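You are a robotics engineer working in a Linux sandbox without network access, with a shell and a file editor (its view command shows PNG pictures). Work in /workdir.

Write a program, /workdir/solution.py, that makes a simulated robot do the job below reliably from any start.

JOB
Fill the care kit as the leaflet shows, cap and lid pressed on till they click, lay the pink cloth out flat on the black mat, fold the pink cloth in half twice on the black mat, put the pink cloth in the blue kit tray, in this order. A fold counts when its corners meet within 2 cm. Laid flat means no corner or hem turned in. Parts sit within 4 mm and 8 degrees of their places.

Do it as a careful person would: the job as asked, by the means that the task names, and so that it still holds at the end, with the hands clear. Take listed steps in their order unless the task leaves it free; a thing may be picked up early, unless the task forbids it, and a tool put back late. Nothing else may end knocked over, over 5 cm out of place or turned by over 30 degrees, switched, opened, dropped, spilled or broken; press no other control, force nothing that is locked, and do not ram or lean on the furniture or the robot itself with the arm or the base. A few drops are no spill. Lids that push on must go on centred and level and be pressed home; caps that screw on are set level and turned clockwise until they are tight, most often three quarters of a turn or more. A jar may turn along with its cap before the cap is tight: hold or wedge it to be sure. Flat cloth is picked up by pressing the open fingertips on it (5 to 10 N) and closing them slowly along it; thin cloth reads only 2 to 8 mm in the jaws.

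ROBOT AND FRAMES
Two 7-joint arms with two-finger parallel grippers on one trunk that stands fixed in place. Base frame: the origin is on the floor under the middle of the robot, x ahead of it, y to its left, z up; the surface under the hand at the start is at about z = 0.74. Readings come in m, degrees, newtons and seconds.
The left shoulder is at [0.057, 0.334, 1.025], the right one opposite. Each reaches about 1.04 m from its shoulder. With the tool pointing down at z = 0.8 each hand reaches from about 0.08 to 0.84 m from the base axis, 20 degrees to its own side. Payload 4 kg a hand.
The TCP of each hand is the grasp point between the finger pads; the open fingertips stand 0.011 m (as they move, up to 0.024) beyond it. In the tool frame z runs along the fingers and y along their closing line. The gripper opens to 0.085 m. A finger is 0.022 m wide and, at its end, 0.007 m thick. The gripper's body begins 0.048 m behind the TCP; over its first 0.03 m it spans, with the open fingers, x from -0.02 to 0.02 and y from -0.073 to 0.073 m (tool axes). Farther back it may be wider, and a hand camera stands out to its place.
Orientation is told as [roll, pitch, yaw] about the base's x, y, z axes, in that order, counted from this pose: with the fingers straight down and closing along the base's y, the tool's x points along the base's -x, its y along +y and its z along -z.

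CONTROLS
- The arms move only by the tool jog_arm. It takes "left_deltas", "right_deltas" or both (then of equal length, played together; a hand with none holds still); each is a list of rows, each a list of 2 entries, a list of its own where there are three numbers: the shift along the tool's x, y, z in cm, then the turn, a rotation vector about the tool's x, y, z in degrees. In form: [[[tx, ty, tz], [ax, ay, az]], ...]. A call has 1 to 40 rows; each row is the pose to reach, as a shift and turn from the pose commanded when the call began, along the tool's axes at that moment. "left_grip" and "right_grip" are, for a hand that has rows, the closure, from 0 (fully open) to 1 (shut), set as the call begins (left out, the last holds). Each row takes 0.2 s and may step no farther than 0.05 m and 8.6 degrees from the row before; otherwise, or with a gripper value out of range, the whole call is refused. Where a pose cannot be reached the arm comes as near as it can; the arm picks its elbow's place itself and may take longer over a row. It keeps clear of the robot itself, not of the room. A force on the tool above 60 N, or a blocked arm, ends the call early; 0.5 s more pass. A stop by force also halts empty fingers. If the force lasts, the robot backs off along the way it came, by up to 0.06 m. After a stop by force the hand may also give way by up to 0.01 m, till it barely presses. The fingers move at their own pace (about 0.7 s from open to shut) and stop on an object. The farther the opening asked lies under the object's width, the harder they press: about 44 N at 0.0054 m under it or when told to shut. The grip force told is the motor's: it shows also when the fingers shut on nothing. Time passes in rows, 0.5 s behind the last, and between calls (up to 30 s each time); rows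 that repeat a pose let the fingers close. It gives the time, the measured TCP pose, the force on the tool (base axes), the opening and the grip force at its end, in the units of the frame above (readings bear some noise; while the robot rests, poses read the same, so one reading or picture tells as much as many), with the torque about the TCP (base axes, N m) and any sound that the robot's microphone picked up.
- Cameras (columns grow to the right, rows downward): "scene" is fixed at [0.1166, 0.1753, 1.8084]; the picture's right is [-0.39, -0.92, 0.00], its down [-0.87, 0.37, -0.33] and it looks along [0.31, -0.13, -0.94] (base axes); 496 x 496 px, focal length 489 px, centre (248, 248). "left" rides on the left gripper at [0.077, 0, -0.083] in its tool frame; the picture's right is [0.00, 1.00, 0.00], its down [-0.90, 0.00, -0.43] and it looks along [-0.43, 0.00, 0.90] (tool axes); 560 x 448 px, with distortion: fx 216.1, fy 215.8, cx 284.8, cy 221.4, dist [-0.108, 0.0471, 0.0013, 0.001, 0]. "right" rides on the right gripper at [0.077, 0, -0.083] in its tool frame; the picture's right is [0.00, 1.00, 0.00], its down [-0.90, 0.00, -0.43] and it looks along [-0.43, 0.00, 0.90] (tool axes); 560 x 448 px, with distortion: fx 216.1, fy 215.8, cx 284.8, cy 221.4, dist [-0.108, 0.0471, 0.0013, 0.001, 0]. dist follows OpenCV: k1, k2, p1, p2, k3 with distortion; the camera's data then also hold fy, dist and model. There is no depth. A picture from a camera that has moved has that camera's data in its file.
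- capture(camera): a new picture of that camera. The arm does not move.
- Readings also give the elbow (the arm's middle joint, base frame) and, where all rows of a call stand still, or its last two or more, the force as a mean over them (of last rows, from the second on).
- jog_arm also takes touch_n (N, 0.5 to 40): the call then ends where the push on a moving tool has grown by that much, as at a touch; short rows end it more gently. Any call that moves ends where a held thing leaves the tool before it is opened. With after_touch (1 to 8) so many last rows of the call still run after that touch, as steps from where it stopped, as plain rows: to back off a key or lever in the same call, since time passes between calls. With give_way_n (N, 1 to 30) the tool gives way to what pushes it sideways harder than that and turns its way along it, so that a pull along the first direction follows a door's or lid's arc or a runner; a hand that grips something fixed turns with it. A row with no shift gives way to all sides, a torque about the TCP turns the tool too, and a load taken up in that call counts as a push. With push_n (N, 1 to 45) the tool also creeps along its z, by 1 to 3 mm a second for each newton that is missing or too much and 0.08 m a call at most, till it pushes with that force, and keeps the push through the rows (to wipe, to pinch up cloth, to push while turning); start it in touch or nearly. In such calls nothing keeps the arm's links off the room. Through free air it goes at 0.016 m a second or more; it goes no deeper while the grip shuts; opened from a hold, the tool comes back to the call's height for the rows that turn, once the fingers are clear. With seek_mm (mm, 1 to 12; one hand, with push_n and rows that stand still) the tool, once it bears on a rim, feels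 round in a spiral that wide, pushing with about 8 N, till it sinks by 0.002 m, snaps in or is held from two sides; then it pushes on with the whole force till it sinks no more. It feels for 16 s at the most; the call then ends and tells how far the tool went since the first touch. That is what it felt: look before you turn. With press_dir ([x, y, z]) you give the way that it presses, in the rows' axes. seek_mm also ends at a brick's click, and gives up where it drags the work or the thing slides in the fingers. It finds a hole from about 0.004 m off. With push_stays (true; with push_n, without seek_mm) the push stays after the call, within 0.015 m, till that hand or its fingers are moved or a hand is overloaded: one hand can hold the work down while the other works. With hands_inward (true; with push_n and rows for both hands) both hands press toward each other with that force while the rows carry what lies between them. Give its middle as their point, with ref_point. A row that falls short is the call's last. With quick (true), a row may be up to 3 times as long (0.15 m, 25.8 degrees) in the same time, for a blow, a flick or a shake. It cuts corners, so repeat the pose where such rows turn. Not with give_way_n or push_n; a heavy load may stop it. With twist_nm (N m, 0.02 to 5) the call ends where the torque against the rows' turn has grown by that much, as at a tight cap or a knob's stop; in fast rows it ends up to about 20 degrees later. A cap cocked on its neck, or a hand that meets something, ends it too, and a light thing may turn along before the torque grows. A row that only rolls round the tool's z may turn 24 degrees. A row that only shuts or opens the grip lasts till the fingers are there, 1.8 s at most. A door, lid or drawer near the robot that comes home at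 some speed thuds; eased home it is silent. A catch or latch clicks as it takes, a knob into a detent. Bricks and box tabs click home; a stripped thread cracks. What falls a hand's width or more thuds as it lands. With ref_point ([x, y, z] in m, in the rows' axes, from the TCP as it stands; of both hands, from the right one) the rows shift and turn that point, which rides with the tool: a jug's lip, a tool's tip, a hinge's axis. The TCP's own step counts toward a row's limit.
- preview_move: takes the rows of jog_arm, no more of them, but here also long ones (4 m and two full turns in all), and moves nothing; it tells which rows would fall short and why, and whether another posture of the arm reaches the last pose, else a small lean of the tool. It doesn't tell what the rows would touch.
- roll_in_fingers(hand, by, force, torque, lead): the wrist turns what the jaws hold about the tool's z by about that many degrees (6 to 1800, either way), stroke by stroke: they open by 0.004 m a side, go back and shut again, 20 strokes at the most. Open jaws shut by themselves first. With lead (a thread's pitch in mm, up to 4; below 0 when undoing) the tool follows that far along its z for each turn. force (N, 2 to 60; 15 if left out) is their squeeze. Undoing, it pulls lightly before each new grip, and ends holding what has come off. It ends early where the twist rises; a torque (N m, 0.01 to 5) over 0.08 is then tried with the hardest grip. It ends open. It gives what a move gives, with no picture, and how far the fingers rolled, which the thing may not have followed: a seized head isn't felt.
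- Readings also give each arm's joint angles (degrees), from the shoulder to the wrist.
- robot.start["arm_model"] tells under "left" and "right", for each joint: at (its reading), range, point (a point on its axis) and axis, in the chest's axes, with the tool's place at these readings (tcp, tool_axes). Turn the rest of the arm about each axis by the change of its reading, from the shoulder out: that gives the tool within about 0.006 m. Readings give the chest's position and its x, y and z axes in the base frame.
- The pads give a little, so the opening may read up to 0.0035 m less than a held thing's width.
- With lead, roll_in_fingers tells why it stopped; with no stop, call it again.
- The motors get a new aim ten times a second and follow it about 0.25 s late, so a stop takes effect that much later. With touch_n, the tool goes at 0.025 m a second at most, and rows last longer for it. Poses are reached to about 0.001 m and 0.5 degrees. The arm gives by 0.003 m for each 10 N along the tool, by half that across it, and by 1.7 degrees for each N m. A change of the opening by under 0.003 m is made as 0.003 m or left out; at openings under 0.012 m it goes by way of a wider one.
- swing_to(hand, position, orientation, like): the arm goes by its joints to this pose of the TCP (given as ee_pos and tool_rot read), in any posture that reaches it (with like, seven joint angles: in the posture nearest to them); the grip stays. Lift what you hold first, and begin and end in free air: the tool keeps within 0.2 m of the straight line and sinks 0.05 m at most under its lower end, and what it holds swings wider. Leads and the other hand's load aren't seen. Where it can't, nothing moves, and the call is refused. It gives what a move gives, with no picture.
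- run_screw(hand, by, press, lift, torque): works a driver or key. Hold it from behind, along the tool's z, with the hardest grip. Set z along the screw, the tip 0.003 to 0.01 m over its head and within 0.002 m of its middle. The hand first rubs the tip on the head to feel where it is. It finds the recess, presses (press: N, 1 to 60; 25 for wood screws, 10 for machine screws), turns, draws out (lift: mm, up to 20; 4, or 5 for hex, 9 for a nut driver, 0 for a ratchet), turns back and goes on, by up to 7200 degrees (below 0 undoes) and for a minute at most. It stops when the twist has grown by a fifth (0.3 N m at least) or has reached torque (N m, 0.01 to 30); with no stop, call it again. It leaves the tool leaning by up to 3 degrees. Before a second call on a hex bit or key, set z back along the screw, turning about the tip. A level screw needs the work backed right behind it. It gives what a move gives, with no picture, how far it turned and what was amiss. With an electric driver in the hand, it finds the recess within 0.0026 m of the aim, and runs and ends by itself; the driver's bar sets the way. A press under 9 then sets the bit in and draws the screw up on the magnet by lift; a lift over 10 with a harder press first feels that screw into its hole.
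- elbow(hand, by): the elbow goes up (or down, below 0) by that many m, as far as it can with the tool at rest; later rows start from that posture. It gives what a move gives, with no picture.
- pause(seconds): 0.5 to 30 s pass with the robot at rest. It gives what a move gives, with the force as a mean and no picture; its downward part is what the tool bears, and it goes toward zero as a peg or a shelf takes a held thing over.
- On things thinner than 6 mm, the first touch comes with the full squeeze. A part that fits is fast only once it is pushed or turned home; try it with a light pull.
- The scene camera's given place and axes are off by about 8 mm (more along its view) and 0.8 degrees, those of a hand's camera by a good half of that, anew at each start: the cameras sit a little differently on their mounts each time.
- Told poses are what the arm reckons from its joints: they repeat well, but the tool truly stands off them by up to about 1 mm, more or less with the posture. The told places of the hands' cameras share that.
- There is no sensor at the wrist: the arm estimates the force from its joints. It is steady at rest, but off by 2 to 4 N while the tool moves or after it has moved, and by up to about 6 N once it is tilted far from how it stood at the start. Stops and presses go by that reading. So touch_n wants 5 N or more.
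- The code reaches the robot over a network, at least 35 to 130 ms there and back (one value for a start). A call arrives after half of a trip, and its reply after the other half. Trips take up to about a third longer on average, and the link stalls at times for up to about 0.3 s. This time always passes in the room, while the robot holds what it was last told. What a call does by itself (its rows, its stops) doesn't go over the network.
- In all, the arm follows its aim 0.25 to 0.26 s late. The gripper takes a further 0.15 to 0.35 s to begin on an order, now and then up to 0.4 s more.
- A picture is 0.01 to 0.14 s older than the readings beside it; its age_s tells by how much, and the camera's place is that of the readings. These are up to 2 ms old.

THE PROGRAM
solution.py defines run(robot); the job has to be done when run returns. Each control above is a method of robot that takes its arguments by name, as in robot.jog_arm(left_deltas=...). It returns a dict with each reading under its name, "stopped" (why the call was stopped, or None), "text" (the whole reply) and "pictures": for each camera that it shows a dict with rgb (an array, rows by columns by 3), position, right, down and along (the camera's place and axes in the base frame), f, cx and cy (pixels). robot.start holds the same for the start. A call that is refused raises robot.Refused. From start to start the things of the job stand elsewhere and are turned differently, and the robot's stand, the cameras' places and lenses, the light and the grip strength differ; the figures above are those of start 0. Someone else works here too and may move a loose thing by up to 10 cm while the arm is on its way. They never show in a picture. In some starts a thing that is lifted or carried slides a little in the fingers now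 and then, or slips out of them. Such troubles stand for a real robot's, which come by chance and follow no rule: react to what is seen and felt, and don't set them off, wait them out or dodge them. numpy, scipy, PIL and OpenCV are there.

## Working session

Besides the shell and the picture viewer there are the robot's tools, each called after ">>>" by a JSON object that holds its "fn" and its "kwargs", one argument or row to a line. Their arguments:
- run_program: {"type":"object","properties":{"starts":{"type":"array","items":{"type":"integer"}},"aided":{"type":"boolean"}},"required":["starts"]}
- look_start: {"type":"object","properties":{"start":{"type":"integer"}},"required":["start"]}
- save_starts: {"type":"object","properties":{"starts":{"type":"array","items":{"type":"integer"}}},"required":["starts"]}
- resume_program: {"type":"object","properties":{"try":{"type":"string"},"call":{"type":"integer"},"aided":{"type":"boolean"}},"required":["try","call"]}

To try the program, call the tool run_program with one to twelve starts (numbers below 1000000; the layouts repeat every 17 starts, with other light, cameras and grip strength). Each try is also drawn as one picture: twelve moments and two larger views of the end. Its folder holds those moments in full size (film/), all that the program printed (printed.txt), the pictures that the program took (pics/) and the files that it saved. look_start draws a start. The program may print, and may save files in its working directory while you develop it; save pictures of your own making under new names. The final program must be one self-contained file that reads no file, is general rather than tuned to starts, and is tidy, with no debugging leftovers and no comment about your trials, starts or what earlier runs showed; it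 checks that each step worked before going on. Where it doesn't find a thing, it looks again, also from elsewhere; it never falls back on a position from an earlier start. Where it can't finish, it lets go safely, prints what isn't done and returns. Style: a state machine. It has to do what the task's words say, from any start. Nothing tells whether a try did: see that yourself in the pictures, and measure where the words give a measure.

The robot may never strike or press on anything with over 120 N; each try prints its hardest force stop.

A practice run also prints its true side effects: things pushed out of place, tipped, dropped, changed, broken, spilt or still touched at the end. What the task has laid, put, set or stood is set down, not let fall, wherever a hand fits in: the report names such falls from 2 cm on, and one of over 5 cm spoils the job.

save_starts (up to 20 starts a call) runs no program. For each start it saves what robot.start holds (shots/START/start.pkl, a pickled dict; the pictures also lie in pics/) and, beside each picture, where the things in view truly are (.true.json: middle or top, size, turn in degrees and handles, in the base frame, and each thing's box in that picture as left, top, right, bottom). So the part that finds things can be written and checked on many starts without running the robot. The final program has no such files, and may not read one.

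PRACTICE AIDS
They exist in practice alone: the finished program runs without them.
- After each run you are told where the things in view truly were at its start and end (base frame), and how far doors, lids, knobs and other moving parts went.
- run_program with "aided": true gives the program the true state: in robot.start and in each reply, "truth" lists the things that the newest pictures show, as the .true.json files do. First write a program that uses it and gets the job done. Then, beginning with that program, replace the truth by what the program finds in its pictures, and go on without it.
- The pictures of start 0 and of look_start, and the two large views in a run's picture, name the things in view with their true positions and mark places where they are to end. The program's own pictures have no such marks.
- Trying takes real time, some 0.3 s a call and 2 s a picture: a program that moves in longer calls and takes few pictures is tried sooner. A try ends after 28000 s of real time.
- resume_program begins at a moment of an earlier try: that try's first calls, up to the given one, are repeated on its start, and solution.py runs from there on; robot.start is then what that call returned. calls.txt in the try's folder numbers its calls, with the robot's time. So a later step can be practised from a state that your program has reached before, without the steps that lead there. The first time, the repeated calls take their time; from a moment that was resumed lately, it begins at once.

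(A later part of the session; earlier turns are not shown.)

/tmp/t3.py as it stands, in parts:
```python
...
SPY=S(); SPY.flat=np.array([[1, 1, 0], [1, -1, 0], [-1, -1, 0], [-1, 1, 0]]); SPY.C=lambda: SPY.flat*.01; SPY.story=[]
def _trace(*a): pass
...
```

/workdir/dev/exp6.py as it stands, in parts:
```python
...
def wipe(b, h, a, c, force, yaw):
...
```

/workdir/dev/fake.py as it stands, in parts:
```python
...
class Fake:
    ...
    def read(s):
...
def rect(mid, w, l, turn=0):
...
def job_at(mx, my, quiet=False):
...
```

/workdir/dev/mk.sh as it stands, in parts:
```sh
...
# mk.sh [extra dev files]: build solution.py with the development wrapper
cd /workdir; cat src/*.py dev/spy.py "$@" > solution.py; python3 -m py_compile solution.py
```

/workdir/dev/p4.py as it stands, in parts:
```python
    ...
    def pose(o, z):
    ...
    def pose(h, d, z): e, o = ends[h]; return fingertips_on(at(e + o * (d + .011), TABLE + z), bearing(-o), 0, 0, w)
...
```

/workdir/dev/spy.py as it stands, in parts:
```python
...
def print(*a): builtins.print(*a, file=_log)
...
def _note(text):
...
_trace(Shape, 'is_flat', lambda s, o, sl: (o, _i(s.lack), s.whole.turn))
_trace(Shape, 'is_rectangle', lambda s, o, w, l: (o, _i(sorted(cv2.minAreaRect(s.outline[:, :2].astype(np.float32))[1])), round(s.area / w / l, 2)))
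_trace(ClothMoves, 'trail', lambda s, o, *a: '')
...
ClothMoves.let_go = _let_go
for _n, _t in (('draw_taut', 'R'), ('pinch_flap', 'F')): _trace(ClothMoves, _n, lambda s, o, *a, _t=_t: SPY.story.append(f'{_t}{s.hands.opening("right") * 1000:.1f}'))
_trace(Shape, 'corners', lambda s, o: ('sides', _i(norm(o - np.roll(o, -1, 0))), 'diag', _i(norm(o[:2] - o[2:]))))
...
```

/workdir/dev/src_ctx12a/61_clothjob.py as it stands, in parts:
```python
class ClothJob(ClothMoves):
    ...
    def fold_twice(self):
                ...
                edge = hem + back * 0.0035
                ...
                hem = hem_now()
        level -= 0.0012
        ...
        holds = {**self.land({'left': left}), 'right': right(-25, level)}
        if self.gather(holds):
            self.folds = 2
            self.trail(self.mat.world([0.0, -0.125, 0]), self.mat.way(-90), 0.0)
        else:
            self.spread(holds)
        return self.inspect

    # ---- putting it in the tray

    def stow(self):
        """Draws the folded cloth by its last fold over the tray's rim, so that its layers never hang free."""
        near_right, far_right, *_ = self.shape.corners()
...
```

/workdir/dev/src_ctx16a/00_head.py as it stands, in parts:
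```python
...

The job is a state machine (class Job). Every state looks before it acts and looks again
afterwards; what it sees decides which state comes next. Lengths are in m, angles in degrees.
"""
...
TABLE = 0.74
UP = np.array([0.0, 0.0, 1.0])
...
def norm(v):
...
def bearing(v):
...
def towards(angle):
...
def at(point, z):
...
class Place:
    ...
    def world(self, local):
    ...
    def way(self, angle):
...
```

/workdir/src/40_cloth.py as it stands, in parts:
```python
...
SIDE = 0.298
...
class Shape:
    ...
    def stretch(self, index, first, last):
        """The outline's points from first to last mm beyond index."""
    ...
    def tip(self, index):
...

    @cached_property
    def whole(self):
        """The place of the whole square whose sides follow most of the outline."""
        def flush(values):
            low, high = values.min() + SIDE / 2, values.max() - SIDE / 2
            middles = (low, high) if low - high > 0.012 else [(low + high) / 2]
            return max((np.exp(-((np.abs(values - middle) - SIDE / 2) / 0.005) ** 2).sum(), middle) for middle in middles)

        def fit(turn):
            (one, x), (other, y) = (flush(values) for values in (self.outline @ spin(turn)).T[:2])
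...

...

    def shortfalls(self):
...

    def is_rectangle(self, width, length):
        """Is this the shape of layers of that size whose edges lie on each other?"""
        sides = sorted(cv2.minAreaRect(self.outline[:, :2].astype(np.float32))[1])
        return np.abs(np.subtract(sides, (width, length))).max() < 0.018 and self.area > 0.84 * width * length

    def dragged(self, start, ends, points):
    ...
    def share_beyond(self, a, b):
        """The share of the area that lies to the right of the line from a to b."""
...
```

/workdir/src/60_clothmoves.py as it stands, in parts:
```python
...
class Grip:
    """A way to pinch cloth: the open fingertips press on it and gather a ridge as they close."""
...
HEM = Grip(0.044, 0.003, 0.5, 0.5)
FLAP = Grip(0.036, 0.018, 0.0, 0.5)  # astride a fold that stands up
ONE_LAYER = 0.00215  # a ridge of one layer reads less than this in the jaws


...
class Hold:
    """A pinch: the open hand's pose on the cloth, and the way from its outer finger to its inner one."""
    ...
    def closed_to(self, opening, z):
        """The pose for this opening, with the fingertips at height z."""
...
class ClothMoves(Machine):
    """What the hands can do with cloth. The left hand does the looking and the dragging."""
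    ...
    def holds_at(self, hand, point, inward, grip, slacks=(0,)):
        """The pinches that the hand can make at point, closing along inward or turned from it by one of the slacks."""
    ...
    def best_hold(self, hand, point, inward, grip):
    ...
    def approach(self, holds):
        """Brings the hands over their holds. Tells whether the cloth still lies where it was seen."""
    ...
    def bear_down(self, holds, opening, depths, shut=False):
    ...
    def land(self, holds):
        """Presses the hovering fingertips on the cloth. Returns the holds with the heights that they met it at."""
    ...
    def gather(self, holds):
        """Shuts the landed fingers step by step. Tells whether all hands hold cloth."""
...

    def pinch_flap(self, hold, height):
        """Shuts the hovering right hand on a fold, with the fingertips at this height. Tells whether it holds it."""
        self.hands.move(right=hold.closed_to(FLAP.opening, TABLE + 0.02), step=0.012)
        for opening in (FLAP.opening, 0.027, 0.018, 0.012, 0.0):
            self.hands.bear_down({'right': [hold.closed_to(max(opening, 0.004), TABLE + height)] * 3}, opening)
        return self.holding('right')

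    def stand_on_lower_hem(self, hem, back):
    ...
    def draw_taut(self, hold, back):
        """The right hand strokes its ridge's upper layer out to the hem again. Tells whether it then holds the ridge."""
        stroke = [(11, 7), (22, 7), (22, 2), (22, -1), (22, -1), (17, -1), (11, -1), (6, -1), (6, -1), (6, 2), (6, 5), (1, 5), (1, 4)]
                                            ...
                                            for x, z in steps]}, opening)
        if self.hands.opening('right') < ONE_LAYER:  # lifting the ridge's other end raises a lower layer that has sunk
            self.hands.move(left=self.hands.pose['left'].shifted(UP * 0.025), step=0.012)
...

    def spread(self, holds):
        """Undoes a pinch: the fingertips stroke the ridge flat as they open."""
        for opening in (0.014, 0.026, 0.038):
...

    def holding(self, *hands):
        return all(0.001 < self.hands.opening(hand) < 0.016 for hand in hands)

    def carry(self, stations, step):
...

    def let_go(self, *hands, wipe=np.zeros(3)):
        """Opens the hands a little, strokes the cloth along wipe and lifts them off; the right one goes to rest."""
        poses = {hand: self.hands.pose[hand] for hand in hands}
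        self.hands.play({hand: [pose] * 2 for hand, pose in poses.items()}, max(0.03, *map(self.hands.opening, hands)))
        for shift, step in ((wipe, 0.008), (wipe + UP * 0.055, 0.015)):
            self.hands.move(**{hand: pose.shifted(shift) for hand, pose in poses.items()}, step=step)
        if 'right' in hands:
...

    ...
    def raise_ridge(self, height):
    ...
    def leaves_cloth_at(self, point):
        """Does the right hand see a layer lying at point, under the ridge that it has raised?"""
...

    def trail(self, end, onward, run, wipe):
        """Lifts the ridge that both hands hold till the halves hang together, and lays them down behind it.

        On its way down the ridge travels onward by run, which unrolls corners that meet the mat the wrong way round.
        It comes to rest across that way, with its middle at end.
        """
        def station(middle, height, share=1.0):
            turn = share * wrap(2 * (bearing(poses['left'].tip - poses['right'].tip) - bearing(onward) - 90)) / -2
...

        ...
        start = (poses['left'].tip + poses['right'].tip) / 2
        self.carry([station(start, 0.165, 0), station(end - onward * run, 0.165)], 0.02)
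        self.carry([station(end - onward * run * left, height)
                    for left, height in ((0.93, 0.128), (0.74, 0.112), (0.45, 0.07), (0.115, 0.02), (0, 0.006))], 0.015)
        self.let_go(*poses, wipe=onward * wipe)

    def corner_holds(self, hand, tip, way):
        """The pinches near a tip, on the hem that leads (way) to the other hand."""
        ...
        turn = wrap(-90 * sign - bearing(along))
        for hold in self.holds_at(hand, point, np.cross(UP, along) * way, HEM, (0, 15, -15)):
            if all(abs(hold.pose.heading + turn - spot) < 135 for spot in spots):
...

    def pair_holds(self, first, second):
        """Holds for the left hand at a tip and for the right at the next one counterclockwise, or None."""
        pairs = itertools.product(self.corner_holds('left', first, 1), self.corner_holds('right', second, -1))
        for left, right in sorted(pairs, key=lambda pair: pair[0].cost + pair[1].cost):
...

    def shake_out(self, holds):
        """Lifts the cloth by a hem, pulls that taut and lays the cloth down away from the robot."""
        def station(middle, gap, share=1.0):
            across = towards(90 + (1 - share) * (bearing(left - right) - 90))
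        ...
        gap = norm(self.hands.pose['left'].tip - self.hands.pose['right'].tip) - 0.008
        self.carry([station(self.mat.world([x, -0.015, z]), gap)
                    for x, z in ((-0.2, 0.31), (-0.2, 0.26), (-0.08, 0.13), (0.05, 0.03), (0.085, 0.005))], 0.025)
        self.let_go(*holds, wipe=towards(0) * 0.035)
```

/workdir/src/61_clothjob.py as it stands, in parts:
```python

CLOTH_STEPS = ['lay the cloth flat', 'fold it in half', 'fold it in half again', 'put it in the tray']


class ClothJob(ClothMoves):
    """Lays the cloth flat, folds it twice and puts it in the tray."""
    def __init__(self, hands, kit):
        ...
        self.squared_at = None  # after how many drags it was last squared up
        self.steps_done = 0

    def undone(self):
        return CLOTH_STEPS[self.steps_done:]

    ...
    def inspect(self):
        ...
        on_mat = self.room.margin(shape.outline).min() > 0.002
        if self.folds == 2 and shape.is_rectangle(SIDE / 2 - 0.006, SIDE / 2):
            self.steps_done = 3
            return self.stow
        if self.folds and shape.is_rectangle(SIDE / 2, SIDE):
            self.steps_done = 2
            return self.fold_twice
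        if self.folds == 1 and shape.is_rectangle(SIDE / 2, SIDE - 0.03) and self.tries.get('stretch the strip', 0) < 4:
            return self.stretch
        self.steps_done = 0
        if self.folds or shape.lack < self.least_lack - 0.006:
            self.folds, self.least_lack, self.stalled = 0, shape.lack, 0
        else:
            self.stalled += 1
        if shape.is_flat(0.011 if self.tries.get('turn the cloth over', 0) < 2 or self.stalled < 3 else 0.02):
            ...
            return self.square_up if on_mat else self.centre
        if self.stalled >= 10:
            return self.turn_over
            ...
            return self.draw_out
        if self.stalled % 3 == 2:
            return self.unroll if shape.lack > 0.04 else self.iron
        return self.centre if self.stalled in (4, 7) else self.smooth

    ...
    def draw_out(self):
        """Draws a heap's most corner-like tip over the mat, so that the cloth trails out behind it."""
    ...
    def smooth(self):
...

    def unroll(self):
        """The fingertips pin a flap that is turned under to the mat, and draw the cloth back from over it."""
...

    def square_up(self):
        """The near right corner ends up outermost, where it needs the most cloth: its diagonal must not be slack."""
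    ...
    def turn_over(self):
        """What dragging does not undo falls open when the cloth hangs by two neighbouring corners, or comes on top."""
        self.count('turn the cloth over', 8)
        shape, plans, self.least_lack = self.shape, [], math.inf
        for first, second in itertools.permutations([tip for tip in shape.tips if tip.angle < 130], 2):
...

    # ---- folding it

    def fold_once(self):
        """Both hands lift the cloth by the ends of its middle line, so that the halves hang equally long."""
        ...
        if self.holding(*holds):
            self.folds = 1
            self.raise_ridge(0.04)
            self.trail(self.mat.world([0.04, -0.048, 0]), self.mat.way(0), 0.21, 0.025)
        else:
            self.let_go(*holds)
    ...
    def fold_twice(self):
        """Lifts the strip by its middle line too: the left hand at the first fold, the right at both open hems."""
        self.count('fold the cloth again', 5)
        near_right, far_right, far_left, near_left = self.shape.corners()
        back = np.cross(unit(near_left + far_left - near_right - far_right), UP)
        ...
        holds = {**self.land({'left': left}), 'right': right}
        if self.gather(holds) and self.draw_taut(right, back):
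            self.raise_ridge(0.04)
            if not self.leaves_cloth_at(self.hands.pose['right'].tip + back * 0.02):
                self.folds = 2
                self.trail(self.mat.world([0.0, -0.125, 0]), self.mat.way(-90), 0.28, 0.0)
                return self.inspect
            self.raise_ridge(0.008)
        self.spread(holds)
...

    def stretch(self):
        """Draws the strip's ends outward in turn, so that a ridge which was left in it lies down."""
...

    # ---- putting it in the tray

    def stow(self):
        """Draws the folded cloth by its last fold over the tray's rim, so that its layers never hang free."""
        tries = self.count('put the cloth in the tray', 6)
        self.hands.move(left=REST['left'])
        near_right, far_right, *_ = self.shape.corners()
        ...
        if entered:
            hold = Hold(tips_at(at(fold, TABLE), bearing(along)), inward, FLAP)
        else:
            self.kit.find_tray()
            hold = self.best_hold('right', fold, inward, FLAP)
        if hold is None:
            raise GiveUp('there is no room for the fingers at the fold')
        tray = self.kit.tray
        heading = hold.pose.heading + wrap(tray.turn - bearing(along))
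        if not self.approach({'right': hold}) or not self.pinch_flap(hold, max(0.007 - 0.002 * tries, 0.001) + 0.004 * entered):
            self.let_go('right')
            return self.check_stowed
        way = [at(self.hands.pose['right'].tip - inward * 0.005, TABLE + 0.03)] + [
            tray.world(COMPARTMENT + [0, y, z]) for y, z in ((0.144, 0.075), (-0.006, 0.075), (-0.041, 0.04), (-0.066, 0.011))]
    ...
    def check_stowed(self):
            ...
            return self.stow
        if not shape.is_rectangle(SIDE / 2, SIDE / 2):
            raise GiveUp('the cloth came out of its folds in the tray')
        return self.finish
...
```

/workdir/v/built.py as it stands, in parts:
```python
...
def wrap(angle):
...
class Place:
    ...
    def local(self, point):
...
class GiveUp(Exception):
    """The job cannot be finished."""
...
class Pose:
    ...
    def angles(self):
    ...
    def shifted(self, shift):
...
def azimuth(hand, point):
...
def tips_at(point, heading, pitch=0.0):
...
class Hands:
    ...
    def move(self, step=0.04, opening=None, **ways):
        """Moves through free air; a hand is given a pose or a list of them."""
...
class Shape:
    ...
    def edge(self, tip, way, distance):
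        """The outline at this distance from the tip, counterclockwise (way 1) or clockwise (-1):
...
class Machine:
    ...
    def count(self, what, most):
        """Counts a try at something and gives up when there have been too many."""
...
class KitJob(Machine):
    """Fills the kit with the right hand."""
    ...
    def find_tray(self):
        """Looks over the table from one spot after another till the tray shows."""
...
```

```bash
cd /workdir; cp -r src dev/src_ctx17a; python3 - <<'E'
import re
def sub(path, old, new, n=1):
    s = open(path).read(); assert s.count(old) == n, (path, old, s.count(old)); open(path, 'w').write(s.replace(old, new))
def cut(path, first, last):
    s = open(path).read(); i = s.index(first); j = s.index(last, i); open(path, 'w').write(s[:i] + s[j:])
H, C, M, J = 'src/00_head.py', 'src/40_cloth.py', 'src/60_clothmoves.py', 'src/61_clothjob.py'
sub(H, '''The job is a state machine (class Job). Every state looks before it acts and looks again
afterwards; what it sees decides which state comes next. Lengths are in m, angles in degrees.''',
'''Two state machines run one after the other, KitJob and ClothJob. Each step is checked by sight or feel,
and what is found decides which state comes next. Lengths are in m, angles in degrees.''')

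sub(C, '''    def is_rectangle(self, width, length):
        """Is this the shape of layers of that size whose edges lie on each other?"""
        sides = sorted(cv2.minAreaRect(self.outline[:, :2].astype(np.float32))[1])
        return np.abs(np.subtract(sides, (width, length))).max() < 0.018 and self.area > 0.84 * width * length
''', '''    @cached_property
    def sides(self):
        """The width and length of the smallest rectangle round it."""
        return np.sort(cv2.minAreaRect(self.outline[:, :2].astype(np.float32))[1])

    def is_rectangle(self, width, length, slack):
        """Is this the shape of layers of that size whose edges lie on each other?"""
        return np.abs(self.sides - (width, length)).max() < slack and self.area > 0.84 * width * length
''')

sub(M, '''FLAP = Grip(0.036, 0.018, 0.0, 0.5)  # astride a fold that stands up
ONE_LAYER = 0.00215  # a ridge of one layer reads less than this in the jaws
''', '''UPPER_HEM = Grip(0.044, -0.01, 0.0, 0.5)  # takes only the upper of two layers
FLAP = Grip(0.036, 0.018, 0.0, 0.5)  # astride a fold that stands up
FOLD = Grip(0.046, 0.005, 2.5, 0.5)  # gathers a fold that lies flat

# How a ridge is trailed down: the way still to go, and the height. A shallow way unrolls corners that meet the mat wrongly.
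FIRST_DESCENT = ((0.21, 0.165), (0.195, 0.128), (0.155, 0.112), (0.095, 0.07), (0.024, 0.02), (0, 0.006))
SECOND_DESCENT = ((0.28, 0.165), (0.27, 0.135), (0.12, 0.1), (0.02, 0.015), (0, 0.006))
''')
sub(M, '''    def pinch_flap(self, hold, height):
        """Shuts the hovering right hand on a fold, with the fingertips at this height. Tells whether it holds it."""
        self.hands.move(right=hold.closed_to(FLAP.opening, TABLE + 0.02), step=0.012)
        for opening in (FLAP.opening, 0.027, 0.018, 0.012, 0.0):
            self.hands.bear_down({'right': [hold.closed_to(max(opening, 0.004), TABLE + height)] * 3}, opening)
        return self.holding('right')
''', '''    def pinch_fold(self, hold):
        """Shuts the hovering right hand on the last fold. Tells whether it has a sure hold of it."""
        if hold.grip is FOLD:
            self.gather(self.land({'right': hold}))
        else:
            self.hands.move(right=hold.closed_to(FLAP.opening, TABLE + 0.02), step=0.012)
            for opening in (FLAP.opening, 0.027, 0.018, 0.012, 0.0):
                self.hands.bear_down({'right': [hold.closed_to(max(opening, 0.004), hold.level + 0.005)] * 3}, opening)
        return self.holding('right', least=0.0014)
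''')
sub(M, '''        """The right hand strokes its ridge's upper layer out to the hem again. Tells whether it then holds the ridge."""''',
 '''        """The right hand strokes its ridge's upper layer out to the hem again, and takes the ridge anew."""''')
cut(M, "        if self.hands.opening('right') < ONE_LAYER:", "\n    def spread")
sub(M, '''    def holding(self, *hands):
        return all(0.001 < self.hands.opening(hand) < 0.016 for hand in hands)''', '''    def holding(self, *hands, least=0.001):
        return all(least < self.hands.opening(hand) < 0.016 for hand in hands)''')
sub(M, '''    def let_go(self, *hands, wipe=np.zeros(3)):
        """Opens the hands a little, strokes the cloth along wipe and lifts them off; the right one goes to rest."""''',
'''    def let_go(self, *hands, wipe=(np.zeros(3),)):
        """Opens the hands a little, strokes the cloth by the shifts in wipe and lifts them off; the right one goes to rest."""''')
sub(M, '''        for shift, step in ((wipe, 0.008), (wipe + UP * 0.055, 0.015)):
            self.hands.move(**{hand: pose.shifted(shift) for hand, pose in poses.items()}, step=step)''',
'''        for shifts, step in ((wipe, 0.008), ([wipe[-1] + UP * 0.055], 0.015)):
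            self.hands.move(**{hand: [pose.shifted(shift) for shift in shifts] for hand, pose in poses.items()}, step=step)''')
sub(M, '''    def trail(self, end, onward, run, wipe):
        """Lifts the ridge that both hands hold till the halves hang together, and lays them down behind it.

        On its way down the ridge travels onward by run, which unrolls corners that meet the mat the wrong way round.
        It comes to rest across that way, with its middle at end.
        """
        def station(middle, height, share=1.0):''', '''    def trail(self, end, onward, descent):
        """Lifts the ridge that both hands hold till the halves hang together, and lays them down behind it.
        It travels onward as it sinks, and comes to rest across that way with its middle at end."""
        def station(middle, height, share=1.0):''')
sub(M, '''        self.carry([station(start, 0.165, 0), station(end - onward * run, 0.165)], 0.02)
        self.carry([station(end - onward * run * left, height)
                    for left, height in ((0.93, 0.128), (0.74, 0.112), (0.45, 0.07), (0.115, 0.02), (0, 0.006))], 0.015)
        self.let_go(*poses, wipe=onward * wipe)

    def corner_holds(self, hand, tip, way):''', '''        top, *way_down = (station(end - onward * to_go, height) for to_go, height in descent)
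        self.carry([station(start, descent[0][1], 0), top], 0.02)
        self.carry(way_down, 0.015)

    def corner_holds(self, hand, tip, way, grip):''')
sub(M, "np.cross(UP, along) * way, HEM, (0, 15, -15)):", "np.cross(UP, along) * way, grip, (0, 15, -15)):")
sub(M, '''    def pair_holds(self, first, second):''', '''    def pair_holds(self, first, second, grip):''')
sub(M, "self.corner_holds('left', first, 1), self.corner_holds('right', second, -1))", "self.corner_holds('left', first, 1, grip), self.corner_holds('right', second, -1, grip))")
sub(M, '''    def shake_out(self, holds):
        """Lifts the cloth by a hem, pulls that taut and lays the cloth down away from the robot."""
''', '''    def hem_holds(self, grip):
        """The best holds for both hands at the two ends of one hem, or None."""
        plans = []
        for first, second in itertools.permutations([tip for tip in self.shape.tips if tip.angle < 130], 2):
            beyond = self.shape.share_beyond(first.point, second.point)
            if 0.17 < norm(second.point - first.point) < 0.32 and beyond < 0.3:
                holds = self.pair_holds(first, second, grip)
                if holds:
                    plans.append((min(first.flaw, 5) + min(second.flaw, 5) + 10 * beyond
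                                  + sum(hold.cost for hold in holds.values()) / 3, holds))
        return min(plans, key=lambda plan: plan[0])[1] if plans else None

    def shake_out(self, holds, away):
        """Lifts the cloth by a hem, pulls that taut and lays the cloth down away from the robot (1) or toward it (-1)."""
''')
sub(M, '''        self.carry([station(self.mat.world([x, -0.015, z]), gap)
                    for x, z in ((-0.2, 0.31), (-0.2, 0.26), (-0.08, 0.13), (0.05, 0.03), (0.085, 0.005))], 0.025)
        self.let_go(*holds, wipe=towards(0) * 0.035)''', '''        self.carry([station(self.mat.world([away * x - 0.03, -0.015, z]), gap)
                    for x, z in ((-0.17, 0.31), (-0.17, 0.26), (-0.05, 0.13), (0.08, 0.03), (0.115, 0.005))], 0.025)
        self.let_go(*holds, wipe=[towards(0) * 0.035 * away])''')

sub(J, '''        if self.folds == 2 and shape.is_rectangle(SIDE / 2 - 0.006, SIDE / 2):''', '''        if self.folds == 2 and shape.is_rectangle(SIDE / 2 - 0.006, SIDE / 2, 0.018):''')
sub(J, '''        if self.folds and shape.is_rectangle(SIDE / 2, SIDE):''', '''        if self.folds and shape.is_rectangle(SIDE / 2 - 0.002, SIDE - 0.002, 0.0095):''')
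sub(J, '''        if self.folds == 1 and shape.is_rectangle(SIDE / 2, SIDE - 0.03) and self.tries.get('stretch the strip', 0) < 4:
            return self.stretch
        self.steps_done = 0
''', '''        self.steps_done = 0
        if self.folds and shape.is_rectangle(SIDE / 2, SIDE - 0.025, 0.045):
            return self.unfold
''')
sub(J, "        if self.stalled >= 10:", "        if self.stalled >= (5 if shape.lack > 0.04 else 10):")
sub(J, '''        if self.stalled % 3 == 2:
            return self.unroll if shape.lack > 0.04 else self.iron
''', '''        if self.stalled % 3 == 2 and shape.lack < 0.05:
            return self.iron
''')
cut(J, "    def unroll(self):", "    def square_up")
s = open(J).read(); i = s.index("        shape, plans, self.least_lack = self.shape"); j = s.index("    # ---- folding it")
open(J, 'w').write(s[:i] + '''        holds, self.least_lack = self.hem_holds(HEM), math.inf
        if not holds:
            return self.draw_out
        self.shake_out(holds, 1)
        return self.inspect

''' + s[j:])
sub(J, '''            self.trail(self.mat.world([0.04, -0.048, 0]), self.mat.way(0), 0.21, 0.025)
''', '''            self.trail(self.mat.world([0.04, -0.048, 0]), self.mat.way(0), FIRST_DESCENT)
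            self.let_go(*holds, wipe=[UP * 0.004, UP * 0.004 + self.mat.way(0) * 0.025])
''')
sub(J, '''        self.count('fold the cloth again', 5)
''', '''        self.count('fold the cloth again', 10)
''')
sub(J, '''        if self.gather(holds) and self.draw_taut(right, back):
            self.raise_ridge(0.04)
            if not self.leaves_cloth_at(self.hands.pose['right'].tip + back * 0.02):
                self.folds = 2
                self.trail(self.mat.world([0.0, -0.125, 0]), self.mat.way(-90), 0.28, 0.0)
                return self.inspect
''', '''        if self.gather(holds):
            self.draw_taut(right, back)
        # The thicker the ridge, the more evenly both layers are gathered into it.
        if self.holding('left') and self.holding('right', least=0.00305 if self.tries.get(UNFOLD, 0) < 3 else 0.0022):
            self.raise_ridge(0.04)
            if not self.leaves_cloth_at(self.hands.pose['right'].tip + back * 0.02):
                self.folds = 2
                self.trail(self.mat.world([0.0, -0.125, 0]), self.mat.way(-90), SECOND_DESCENT)
                self.let_go(*holds)
                return self.inspect
''')
s = open(J).read(); i = s.index("    def stretch(self):"); j = s.index("    # ---- putting it in the tray")
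open(J, 'w').write(s[:i] + '''    def unfold(self):
        """Opens a strip that is uneven or creased, with the same face up, so that it can be folded anew."""
        self.count(UNFOLD, 6)
        holds = self.hem_holds(UPPER_HEM)
        if not holds:
            return self.draw_out
        self.shake_out(holds, -1)
        return self.inspect

''' + s[j:])
sub(J, "'put it in the tray']\n", "'put it in the tray']\nUNFOLD = 'fold the cloth neatly'\n")
sub(J, '''        tries = self.count('put the cloth in the tray', 6)
''', '''        self.count('put the cloth in the tray', 8)
''')
sub(J, '''            hold = Hold(tips_at(at(fold, TABLE), bearing(along)), inward, FLAP)
        else:
            self.kit.find_tray()
            hold = self.best_hold('right', fold, inward, FLAP)
        if hold is None:
            raise GiveUp('there is no room for the fingers at the fold')
''', '''            hold = Hold(tips_at(at(fold, TABLE), bearing(along)), inward, FLAP, level=TABLE + 0.003 - 0.001 * self.misses)
        else:
            self.kit.find_tray()
            hold = self.best_hold('right', fold, inward, FOLD if self.misses % 2 else FLAP)
        if hold is None:
            self.folds = 0
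            return self.inspect
''')
sub(J, '''        if not self.approach({'right': hold}) or not self.pinch_flap(hold, max(0.007 - 0.002 * tries, 0.001) + 0.004 * entered):
            self.let_go('right')
            return self.check_stowed
''', '''        found = self.approach({'right': hold})
        if not found or not self.pinch_fold(hold):
            self.misses += found
            self.let_go('right')
            return self.check_stowed
''')
sub(J, '''        if not shape.is_rectangle(SIDE / 2, SIDE / 2):
''', '''        if shape.sides.max() > SIDE / 2 + 0.02:
''')
sub(J, '''        self.steps_done = 0

    def undone''', '''        self.misses = 0  # pinches that did not get hold of the last fold
        self.steps_done = 0

    def undone''')
S = 'dev/spy.py'
sub(S, "lambda s, o, w, l: (o,", "lambda s, o, w, l, sl: (o,")
sub(S, "('pinch_flap', 'F')", "('pinch_fold', 'F')")
E
cat > dev/e41.py <<'E'
CAP = 330
_trace(ClothMoves, 'shake_out', lambda s, o, h, away: SPY.story.append('FLIP' if away > 0 else 'UNF'))
_holding0 = ClothMoves.holding
def _holding(self, *hands, least=0.001):
    if least > 0.002:
        if not self.tries.get(UNFOLD): return False
        least = 0.0021
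    return _holding0(self, *hands, least=least)
ClothMoves.holding = _holding
_inspect0 = ClothJob.inspect
def _inspect(self):
    global CAP
    folds = self.folds
    if folds: CAP = 680 if self.tries.get('fold the cloth again', 0) > 1 else 560
    if folds == 0 and self.tries.get(UNFOLD): CAP = 520
    state = _inspect0(self)
    if folds == 2 and not self.folds or state == self.unfold and self.hands.reading['time_s'] > 430: _note('REJECTED'); return None
    return state
ClothJob.inspect = _inspect
_unfold0 = ClothJob.unfold
def unfold(self):
    global UPPER_HEM
    if int(self.hands.reading['time_s'] * 10) % 3 == 0: UPPER_HEM = HEM; SPY.story.append('hem')
    return _unfold0(self)
ClothJob.unfold = unfold
_lg1 = ClothMoves.let_go
def _let_go1(self, *hs, **k):
    if self.folds == 2 and len(hs) == 2 and int(self.hands.reading['time_s'] * 10) % 2:
        k['wipe'] = [UP * 0.004, UP * 0.004 + self.mat.way(-90) * 0.025]; SPY.story.append('wipe'); self.misses = 1
    _lg1(self, *hs, **k)
ClothMoves.let_go = _let_go1
E
dev/mk.sh dev/nokit.py dev/e41.py; cat /tmp/t2.py; cat /tmp/t3.py; cat dev/fake.py | head -70
```

```text
exec(open('/workdir/dev/fake.py').read())

def hem_shift(*a): return 0.
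KitJob.find_tray = lambda s: None
for shut in (.0035, .002):
  job = job_at(.582, .28, True); job.hands.robot.shut = shut
  job.shape = rect(job.mat.origin, SIDE, SIDE); job.smooth(); job.draw_out(); job.fold_once()
  job.shape = rect(job.mat.world([-.04, -.03, 0]), SIDE / 2, SIDE); job.fold_twice()
  job.shape = rect(job.mat.world([.01, -.05, 0]), SIDE / 2, SIDE / 2); job.stow(); print('ok')
exec(open('/workdir/dev/fake.py').read())
class S: pass
SPY=S(); SPY.flat=np.array([[1, 1, 0], [1, -1, 0], [-1, -1, 0], [-1, 1, 0]]); SPY.C=lambda: SPY.flat*.01; SPY.story=[]
def _trace(*a): pass
def _r(v, k=1000, n=1): return (np.asarray(v, float) * k).round(n).tolist()
def _i(v): return np.rint(np.asarray(v, float) * 1000).astype(int).tolist()
exec(open('/workdir/dev/e40.py').read())
def hem_shift(*a): return 0.
KitJob.find_tray = lambda s: None
ClothMoves.leaves_cloth_at = lambda s,p: False
for shut in (.0035, .002):
  job = job_at(.582, .28, True); job.hands.robot.shut = shut
  job.shape = rect(job.mat.origin, SIDE, SIDE-.05); job.unroll(); job.iron()
  job.shape = rect(job.mat.world([-.04, -.03, 0]), SIDE / 2, SIDE-.03); job.stretch(); job.stretch()
  job.shape = rect(job.mat.world([-.04, -.03, 0]), SIDE / 2, SIDE); job.hands.reading['time_s']=3.; 
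  job.fold_twice()
  job.shape = rect(job.mat.world([.01, -.07, 0]), SIDE / 2, SIDE / 2); job.stow(); print('ok')
"""Dry run of the cloth moves on a robot that just follows."""
exec(open('/workdir/dev/off.py').read())
class Fake:
    class Refused(Exception): pass
    def __init__(s, quiet=False):
        s.P = {'left': REST['left'], 'right': REST['right']}; s.A = {h: (p.point, p.axes) for h, p in s.P.items()}; s.w = dict(left=.085, right=.085); s.start = s.read(); s.quiet = quiet; s.shut = .0035
        s.pic = pickle.load(open(sorted(glob.glob('/workdir/runs/079_start9/cap_*.pkl'))[-1], 'rb'))[0]
    def read(s):
        o = dict(stopped=None, text='', time_s=0)
        for h, (p, A) in s.A.items():
            r, pi, hd = Rotation.from_matrix(A * [1, -1, -1]).as_euler('xyz', degrees=True)
            o.update({h + '_ee_pos': p.tolist(), h + '_tool_rot': [-r, -pi, wrap(hd + 180)], h + '_gripper_width': s.w[h], h + '_force': [0, 0, 0], h + '_gripper_force': 0})
        return o
    def jog_arm(s, **k):
        t = []
        for h in s.A:
            if h + '_deltas' in k:
                p0, A0 = p, A = s.A[h]; assert 1 <= len(k[h + '_deltas']) <= 40
                for sh, rot in k[h + '_deltas']:
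                    q, B = p0 + A0 @ sh / 100, A0 @ Rotation.from_rotvec(rot, degrees=True).as_matrix()
                    assert norm(q - p) <= (.15 if k.get('quick') else .05) and Rotation.from_matrix(A.T @ B).magnitude() <= math.radians(8.6), 'row too long'
                    p, A = q, B
                s.A[h] = p, A
                if h + '_grip' in k: s.w[h] = max(s.shut, .085 * (1 - k[h + '_grip']))
                r, pi, hd = Rotation.from_matrix(A * [1, -1, -1]).as_euler('xyz', degrees=True)
                t.append(f"{h[0]} n{len(k[h + '_deltas'])} tip{np.rint((p + A[:, 2] * tip_length(s.w[h]) - UP * TABLE) * 1000).astype(int).tolist()} {round(hd)},{round(-pi)},{round(r)} w{s.w[h] * 1000:.0f}")
        if not s.quiet: print('  ', ' | '.join(t), {a: b for a, b in k.items() if a in ('touch_n', 'push_n')} or '')
        return s.read()
    def swing_to(s, hand, position, orientation, like):
        p = Pose(np.array(position), orientation[2] + 180, orientation[1], -orientation[0]); s.A[hand] = p.point, p.axes; return s.read()
    def capture(s, camera): return dict(pictures={camera: s.pic})
    def pause(s, seconds): return s.read()
def rect(mid, w, l, turn=0):
    c = np.array([[-w, -l, 0], [w, -l, 0], [w, l, 0], [-w, l, 0], [-w, -l, 0]]) / 2
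    return Shape(Place(at(mid, TABLE), turn).world(np.vstack([np.linspace(a, b, int(norm(a - b) * 1000), endpoint=False) for a, b in zip(c, c[1:])])))
def job_at(mx, my, quiet=False):
    hands = Hands(Fake(quiet)); kit = KitJob(hands); kit.tray = Place(np.array([mx - .007, my - .34, TABLE]))
    for n in KIT_ORDER: kit.seated[n] = kit.tray.local(kit.seat_of(n))
    job = ClothJob(hands, kit); job.mat = Place(np.array([mx, my, TABLE])); job.room = Room(job.mat, [], kit)
    job.room.gaps = np.maximum(mx + 0.18 - square(job.mat.origin + grid(0.6, Room.STEP))[..., 0], 0)
    return job
Shape.lies_in = lambda s, v: True
```

```bash
cd /workdir; python3 - <<'E'
def sub(path, old, new, n=1):
    s = open(path).read(); assert s.count(old) == n, (path, old, s.count(old)); open(path, 'w').write(s.replace(old, new))
J = 'src/61_clothjob.py'
sub(J, '''        if self.folds or shape.lack < self.least_lack - 0.006:
            self.folds, self.least_lack, self.stalled = 0, shape.lack, 0
        else:
''', '''        self.folds = 0
        if shape.lack < self.least_lack - 0.006:
            self.least_lack, self.stalled = shape.lack, 0
        else:
''')
sub(J, '''            self.folds = 1
''', '''            self.folds, self.least_lack = 1, math.inf
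''')
sub(J, '''        if not holds:
            return self.draw_out
        self.shake_out(holds, -1)
''', '''        if not holds:
            self.folds = 0
            return self.draw_out
        self.shake_out(holds, -1)
''')
E
dev/mk.sh dev/nokit.py dev/e41.py; cat dev/off.py | head; cat > /tmp/t4.py <<'E'
exec(open('/workdir/dev/fake.py').read())
def hem_shift(*a): return 0.
KitJob.find_tray = lambda s: None
ClothMoves.leaves_cloth_at = lambda s,p: False
for mx,my in ((.482,.28),(.582,.08),(.482,.23),(.582,.28),(.432,.18),(.582,.18),(.482,.13),(.532,.28),(.432,.08)):
  job = job_at(mx, my, True)
  job.shape = rect(job.mat.world([-.02, -.04, 0]), SIDE / 2, SIDE-.03)
  h = job.hem_holds(UPPER_HEM); print(mx,my, h and [(k, v.pose.angles.round().tolist(), round(v.turn), (job.mat.local(v.pose.tip)*1000).round().tolist()) for k,v in h.items()])
  job.unfold()
job = job_at(.582, .28, False); job.shape = rect(job.mat.world([-.02, -.04, 0]), SIDE / 2, SIDE-.03); job.unfold()
job = job_at(.582, .28, True)
job.shape = rect(job.mat.origin, SIDE, SIDE); job.smooth(); job.draw_out(); job.turn_over(); job.fold_once()
job.shape = rect(job.mat.world([-.04, -.03, 0]), SIDE / 2, SIDE); job.fold_twice(); print(job.folds)
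job.shape = rect(job.mat.world([.01, -.07, 0]), SIDE / 2, SIDE / 2); job.stow(); job.misses=1; job.hands.robot.quiet=False; job.stow(); print('ok')
E
python3 /tmp/t4.py
```

```text
import glob, json, pickle, os, sys, time
_src = ''.join(open(f).read() for f in sorted(glob.glob('/workdir/src/*.py')))
exec(compile(_src, '/workdir/v/built.py', 'exec')); open('/workdir/v/built.py', 'w').write(_src)
def load(run, tag):
    f = glob.glob(f'/workdir/runs/{run}/cap_*_{tag}.pkl')
    return pickle.load(open(f[0], 'rb')) if f else (None, None)
def sheet(L, cols, name='/workdir/v/m.png'):
    L = [np.clip(x, 0, 255).astype(np.uint8) for x in L]
    L = [np.dstack([x] * 3) if x.ndim == 2 else x for x in L]
    while len(L) % cols: L.append(np.zeros_like(L[0]))
0.482 0.28 None
0.582 0.08 [('left', [90.0, 0.0, 0.0], 0, [-62.0, 54.0, -2.0]), ('right', [-90.0, 0.0, 0.0], 0, [-62.0, -134.0, -2.0])]
0.482 0.23 None
0.582 0.28 [('left', [90.0, 0.0, 0.0], 0, [-62.0, 54.0, -2.0]), ('right', [-75.0, 0.0, 0.0], 0, [-66.0, -126.0, -2.0])]
0.432 0.18 None
0.582 0.18 [('left', [90.0, 0.0, 0.0], 0, [-62.0, 54.0, -2.0]), ('right', [-75.0, 0.0, 0.0], 0, [-66.0, -126.0, -2.0])]
0.482 0.13 [('left', [90.0, 0.0, 0.0], 0, [-63.0, 54.0, -2.0]), ('right', [-75.0, 0.0, 0.0], 0, [-66.0, -126.0, -2.0])]
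0.532 0.28 None
0.432 0.08 None
   l n16 tip[520, 334, 70] 90,0,0 w44 
   r n18 tip[516, 154, 70] -75,0,0 w44 
   l n3 tip[520, 334, 16] 90,0,0 w44 | r n3 tip[516, 154, 16] -75,0,0 w44 
   l n5 tip[520, 334, -5] 90,0,0 w44 | r n5 tip[516, 154, -5] -75,0,0 w44 
   l n1 tip[524, 334, -9] 90,0,0 w36 | r n1 tip[520, 155, -9] -75,0,0 w36 
   l n1 tip[527, 334, -9] 90,0,0 w30 | r n1 tip[522, 155, -9] -75,0,0 w30 
   l n1 tip[530, 334, -9] 90,0,0 w24 | r n1 tip[525, 156, -9] -75,0,0 w24 
   l n1 tip[533, 334, -9] 90,0,0 w18 | r n1 tip[528, 157, -9] -75,0,0 w18 
   l n1 tip[536, 334, -9] 90,0,0 w12 | r n1 tip[531, 158, -9] -75,0,0 w12 
   l n3 tip[540, 334, -7] 90,0,0 w4 | r n3 tip[535, 159, -7] -75,0,0 w4 
   l n2 tip[540, 334, -2] 90,0,0 w4 | r n2 tip[535, 159, -2] -75,0,0 w4 
   l n14 tip[482, 353, 320] 90,0,0 w4 | r n14 tip[482, 177, 320] -75,-3,9 w4 
   l n29 tip[482, 467, 320] 90,0,0 w4 {'touch_n': 5}
   l n30 tip[437, 406, 5] 90,0,0 w4 | r n30 tip[437, 124, 5] -75,0,0 w4 
   l n2 tip[437, 406, 6] 90,0,0 w30 | r n2 tip[437, 124, 6] -75,0,0 w30 
   l n6 tip[402, 406, 6] 90,0,0 w30 | r n6 tip[402, 124, 6] -75,0,0 w30 
   l n5 tip[402, 406, 61] 90,0,0 w30 | r n5 tip[402, 124, 61] -75,0,0 w30 
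   r n18 tip[408, -397, 288] 20,20,0 w30 
2
   l n2 tip[508, 350, 288] 0,20,0 w30 
   r n19 tip[589, 153, 71] 0,3,3 w46 
   r n3 tip[592, 153, 18] 0,3,3 w46 
   r n5 tip[592, 153, -3] 0,3,3 w46 
   r n1 tip[592, 155, -7] 0,3,3 w42 
   r n1 tip[592, 158, -7] 0,3,3 w36 
   r n1 tip[592, 161, -7] 0,3,3 w30 
   r n1 tip[592, 164, -8] 0,3,3 w24 
   r n1 tip[592, 167, -8] 0,3,3 w18 
   r n1 tip[592, 170, -8] 0,3,3 w12 
   r n3 tip[592, 175, -6] 0,3,3 w4 
   r n2 tip[592, 175, -1] 0,3,3 w4 
   r n28 tip[622, -126, 11] 0,0,0 w4 
   r n2 tip[622, -126, 12] 0,0,0 w30 
   r n2 tip[622, -126, 12] 0,0,0 w30 
   r n5 tip[622, -126, 67] 0,0,0 w30 
   r n13 tip[408, -397, 288] 20,20,0 w30 
ok
```

```bash
cd /workdir; python3 - <<'E'
def sub(path, old, new, n=1):
    s = open(path).read(); assert s.count(old) == n, (path, old, s.count(old)); open(path, 'w').write(s.replace(old, new))
M = 'src/60_clothmoves.py'
sub(M, '''    def corner_holds(self, hand, tip, way, grip):
        """The pinches near a tip, on the hem that leads (way) to the other hand."""
        sign = 1 if hand == 'left' else -1
        spots = [azimuth(hand, self.mat.world([x, 0.1 * sign, 0])) for x in (-0.2, 0.12)]
        point, along, stray = self.shape.edge(tip, way, 0.04)
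        turn = wrap(-90 * sign - bearing(along))
        for hold in self.holds_at(hand, point, np.cross(UP, along) * way, grip, (0, 15, -15)):
''', '''    def corner_holds(self, hand, tip, length, grip):
        """The pinches near a tip, on the hem of this length that leads to the other hand."""
        way = 1 if hand == 'left' else -1
        spots = [azimuth(hand, self.mat.world([x, 0.1 * way, 0])) for x in (-0.2, 0.14)]
        point, along, stray = self.shape.edge(tip, way, 0.04)
        point = point - along * np.clip((SIDE + 0.004 - length) / 2, 0, 0.024)
        turn = wrap(-90 * way - bearing(along))
        for hold in self.holds_at(hand, point, np.cross(UP, along) * way, grip, (0, 15, -15)):
''')
sub(M, '''        pairs = itertools.product(self.corner_holds('left', first, 1, grip), self.corner_holds('right', second, -1, grip))
''', '''        length = norm(second.point - first.point)
        pairs = itertools.product(self.corner_holds('left', first, length, grip), self.corner_holds('right', second, length, grip))
''')
E
dev/mk.sh dev/nokit.py dev/e41.py; cat > /tmp/t5.py <<'E'
exec(open('/workdir/dev/fake.py').read())
for mx,my in ((.482,.28),(.582,.08),(.482,.23),(.582,.28),(.432,.18),(.582,.18),(.482,.13),(.532,.28),(.432,.08)):
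 for l,t in ((.298,0),(.27,5),(.25,-5),(.24,0)):
  job = job_at(mx, my, True)
  job.shape = rect(job.mat.world([-.02, -.04, 0]), SIDE / 2, l, t)
  h = job.hem_holds(UPPER_HEM); print(mx,my,l, h and [(v.pose.angles.round().astype(int).tolist(), round(v.turn), (job.mat.local(v.pose.tip)*1000).round().astype(int).tolist()[:2]) for k,v in h.items()])
  if l==.27: job.unfold()
E
python3 /tmp/t5.py
```

```text
0.482 0.28 0.298 [([90, 0, 0], 0, [-63, 71]), ([90, 0, 0], 0, [-63, -151])]
0.482 0.28 0.27 [([95, 0, 0], -5, [-72, 67]), ([95, 0, 0], -5, [-53, -154])]
0.482 0.28 0.25 [([85, 0, 0], 5, [-53, 72]), ([85, 0, 0], 5, [-72, -145])]
0.482 0.28 0.24 [([90, 0, 0], 0, [-63, 64]), ([75, 0, 0], 0, [-66, -152])]
0.582 0.08 0.298 [([90, 0, 0], 0, [-62, 71]), ([90, 0, 0], 0, [-62, -151])]
0.582 0.08 0.27 [([-85, 0, 0], -5, [-72, 67]), ([-85, 3, 0], -5, [-53, -154])]
0.582 0.08 0.25 [([85, 0, 0], 5, [-53, 72]), ([85, 0, 0], 5, [-72, -145])]
0.582 0.08 0.24 [([90, 0, 0], 0, [-62, 64]), ([-90, 0, 0], 0, [-62, -144])]
0.482 0.23 0.298 [([90, 0, 0], 0, [-63, 71]), ([90, 0, 0], 0, [-63, -151])]
0.482 0.23 0.27 [([95, 0, 0], -5, [-72, 67]), ([95, 0, 0], -5, [-53, -154])]
0.482 0.23 0.25 [([85, 0, 0], 5, [-53, 72]), ([85, 0, 0], 5, [-72, -145])]
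0.482 0.23 0.24 [([90, 0, 0], 0, [-63, 64]), ([75, 0, 0], 0, [-66, -152])]
0.582 0.28 0.298 [([90, 0, 0], 0, [-62, 71]), ([90, 0, 0], 0, [-62, -151])]
0.582 0.28 0.27 [([95, 0, 0], -5, [-72, 67]), ([95, 0, 0], -5, [-53, -154])]
0.582 0.28 0.25 [([85, 0, 0], 5, [-53, 72]), ([85, 0, 0], 5, [-72, -145])]
0.582 0.28 0.24 [([90, 0, 0], 0, [-62, 64]), ([75, 0, 0], 0, [-66, -152])]
0.432 0.18 0.298 [([90, 0, 0], 0, [-62, 71]), ([90, 0, 0], 0, [-62, -151])]
0.432 0.18 0.27 [([95, 0, 0], -5, [-72, 67]), ([95, 0, 0], -5, [-53, -154])]
0.432 0.18 0.25 [([85, 0, 0], 5, [-53, 72]), ([85, 0, 0], 5, [-72, -145])]
0.432 0.18 0.24 [([90, 0, 0], 0, [-62, 64]), ([75, 0, 0], 0, [-66, -152])]
0.582 0.18 0.298 [([90, 0, 0], 0, [-62, 71]), ([90, 0, 0], 0, [-62, -151])]
0.582 0.18 0.27 [([95, 0, 0], -5, [-72, 67]), ([95, 0, 0], -5, [-53, -154])]
0.582 0.18 0.25 [([85, 0, 0], 5, [-53, 72]), ([85, 0, 0], 5, [-72, -145])]
0.582 0.18 0.24 [([90, 0, 0], 0, [-62, 64]), ([75, 0, 0], 0, [-66, -152])]
0.482 0.13 0.298 [([90, 0, 0], 0, [-63, 71]), ([90, 0, 0], 0, [-63, -151])]
0.482 0.13 0.27 [([95, 0, 0], -5, [-72, 67]), ([95, 0, 0], -5, [-53, -154])]
0.482 0.13 0.25 [([85, 0, 0], 5, [-53, 72]), ([85, 0, 0], 5, [-72, -145])]
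0.482 0.13 0.24 [([90, 0, 0], 0, [-63, 64]), ([75, 0, 0], 0, [-66, -152])]
0.532 0.28 0.298 [([90, 0, 0], 0, [-63, 71]), ([90, 0, 0], 0, [-62, -151])]
0.532 0.28 0.27 [([95, 0, 0], -5, [-72, 67]), ([95, 0, 0], -5, [-53, -154])]
0.532 0.28 0.25 [([85, 0, 0], 5, [-53, 72]), ([85, 0, 0], 5, [-72, -145])]
0.532 0.28 0.24 [([90, 0, 0], 0, [-62, 64]), ([75, 0, 0], 0, [-66, -152])]
0.432 0.08 0.298 [([90, 0, 0], 0, [-62, 71]), ([90, 0, 0], 0, [-62, -151])]
0.432 0.08 0.27 [([95, 0, 0], -5, [-72, 67]), ([95, 0, 0], -5, [-53, -154])]
0.432 0.08 0.25 [([85, 0, 0], 5, [-53, 72]), ([85, 0, 0], 5, [-72, -145])]
0.432 0.08 0.24 [([90, 0, 0], 0, [-62, 64]), ([75, 0, 0], 0, [-66, -152])]
```

```bash
cd /workdir; python3 /tmp/t4.py | tail -1; python3 -m pyflakes v/built.py 2>/dev/null | head; tail -30 solution.py | head -12
```

```text
ok
_trace(ClothMoves, 'shake_out', lambda s, o, h, away: SPY.story.append('FLIP' if away > 0 else 'UNF'))
_holding0 = ClothMoves.holding
def _holding(self, *hands, least=0.001):
    if least > 0.002:
        if not self.tries.get(UNFOLD): return False
        least = 0.0021
    return _holding0(self, *hands, least=least)
ClothMoves.holding = _holding
_inspect0 = ClothJob.inspect
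def _inspect(self):
    global CAP
    folds = self.folds
```

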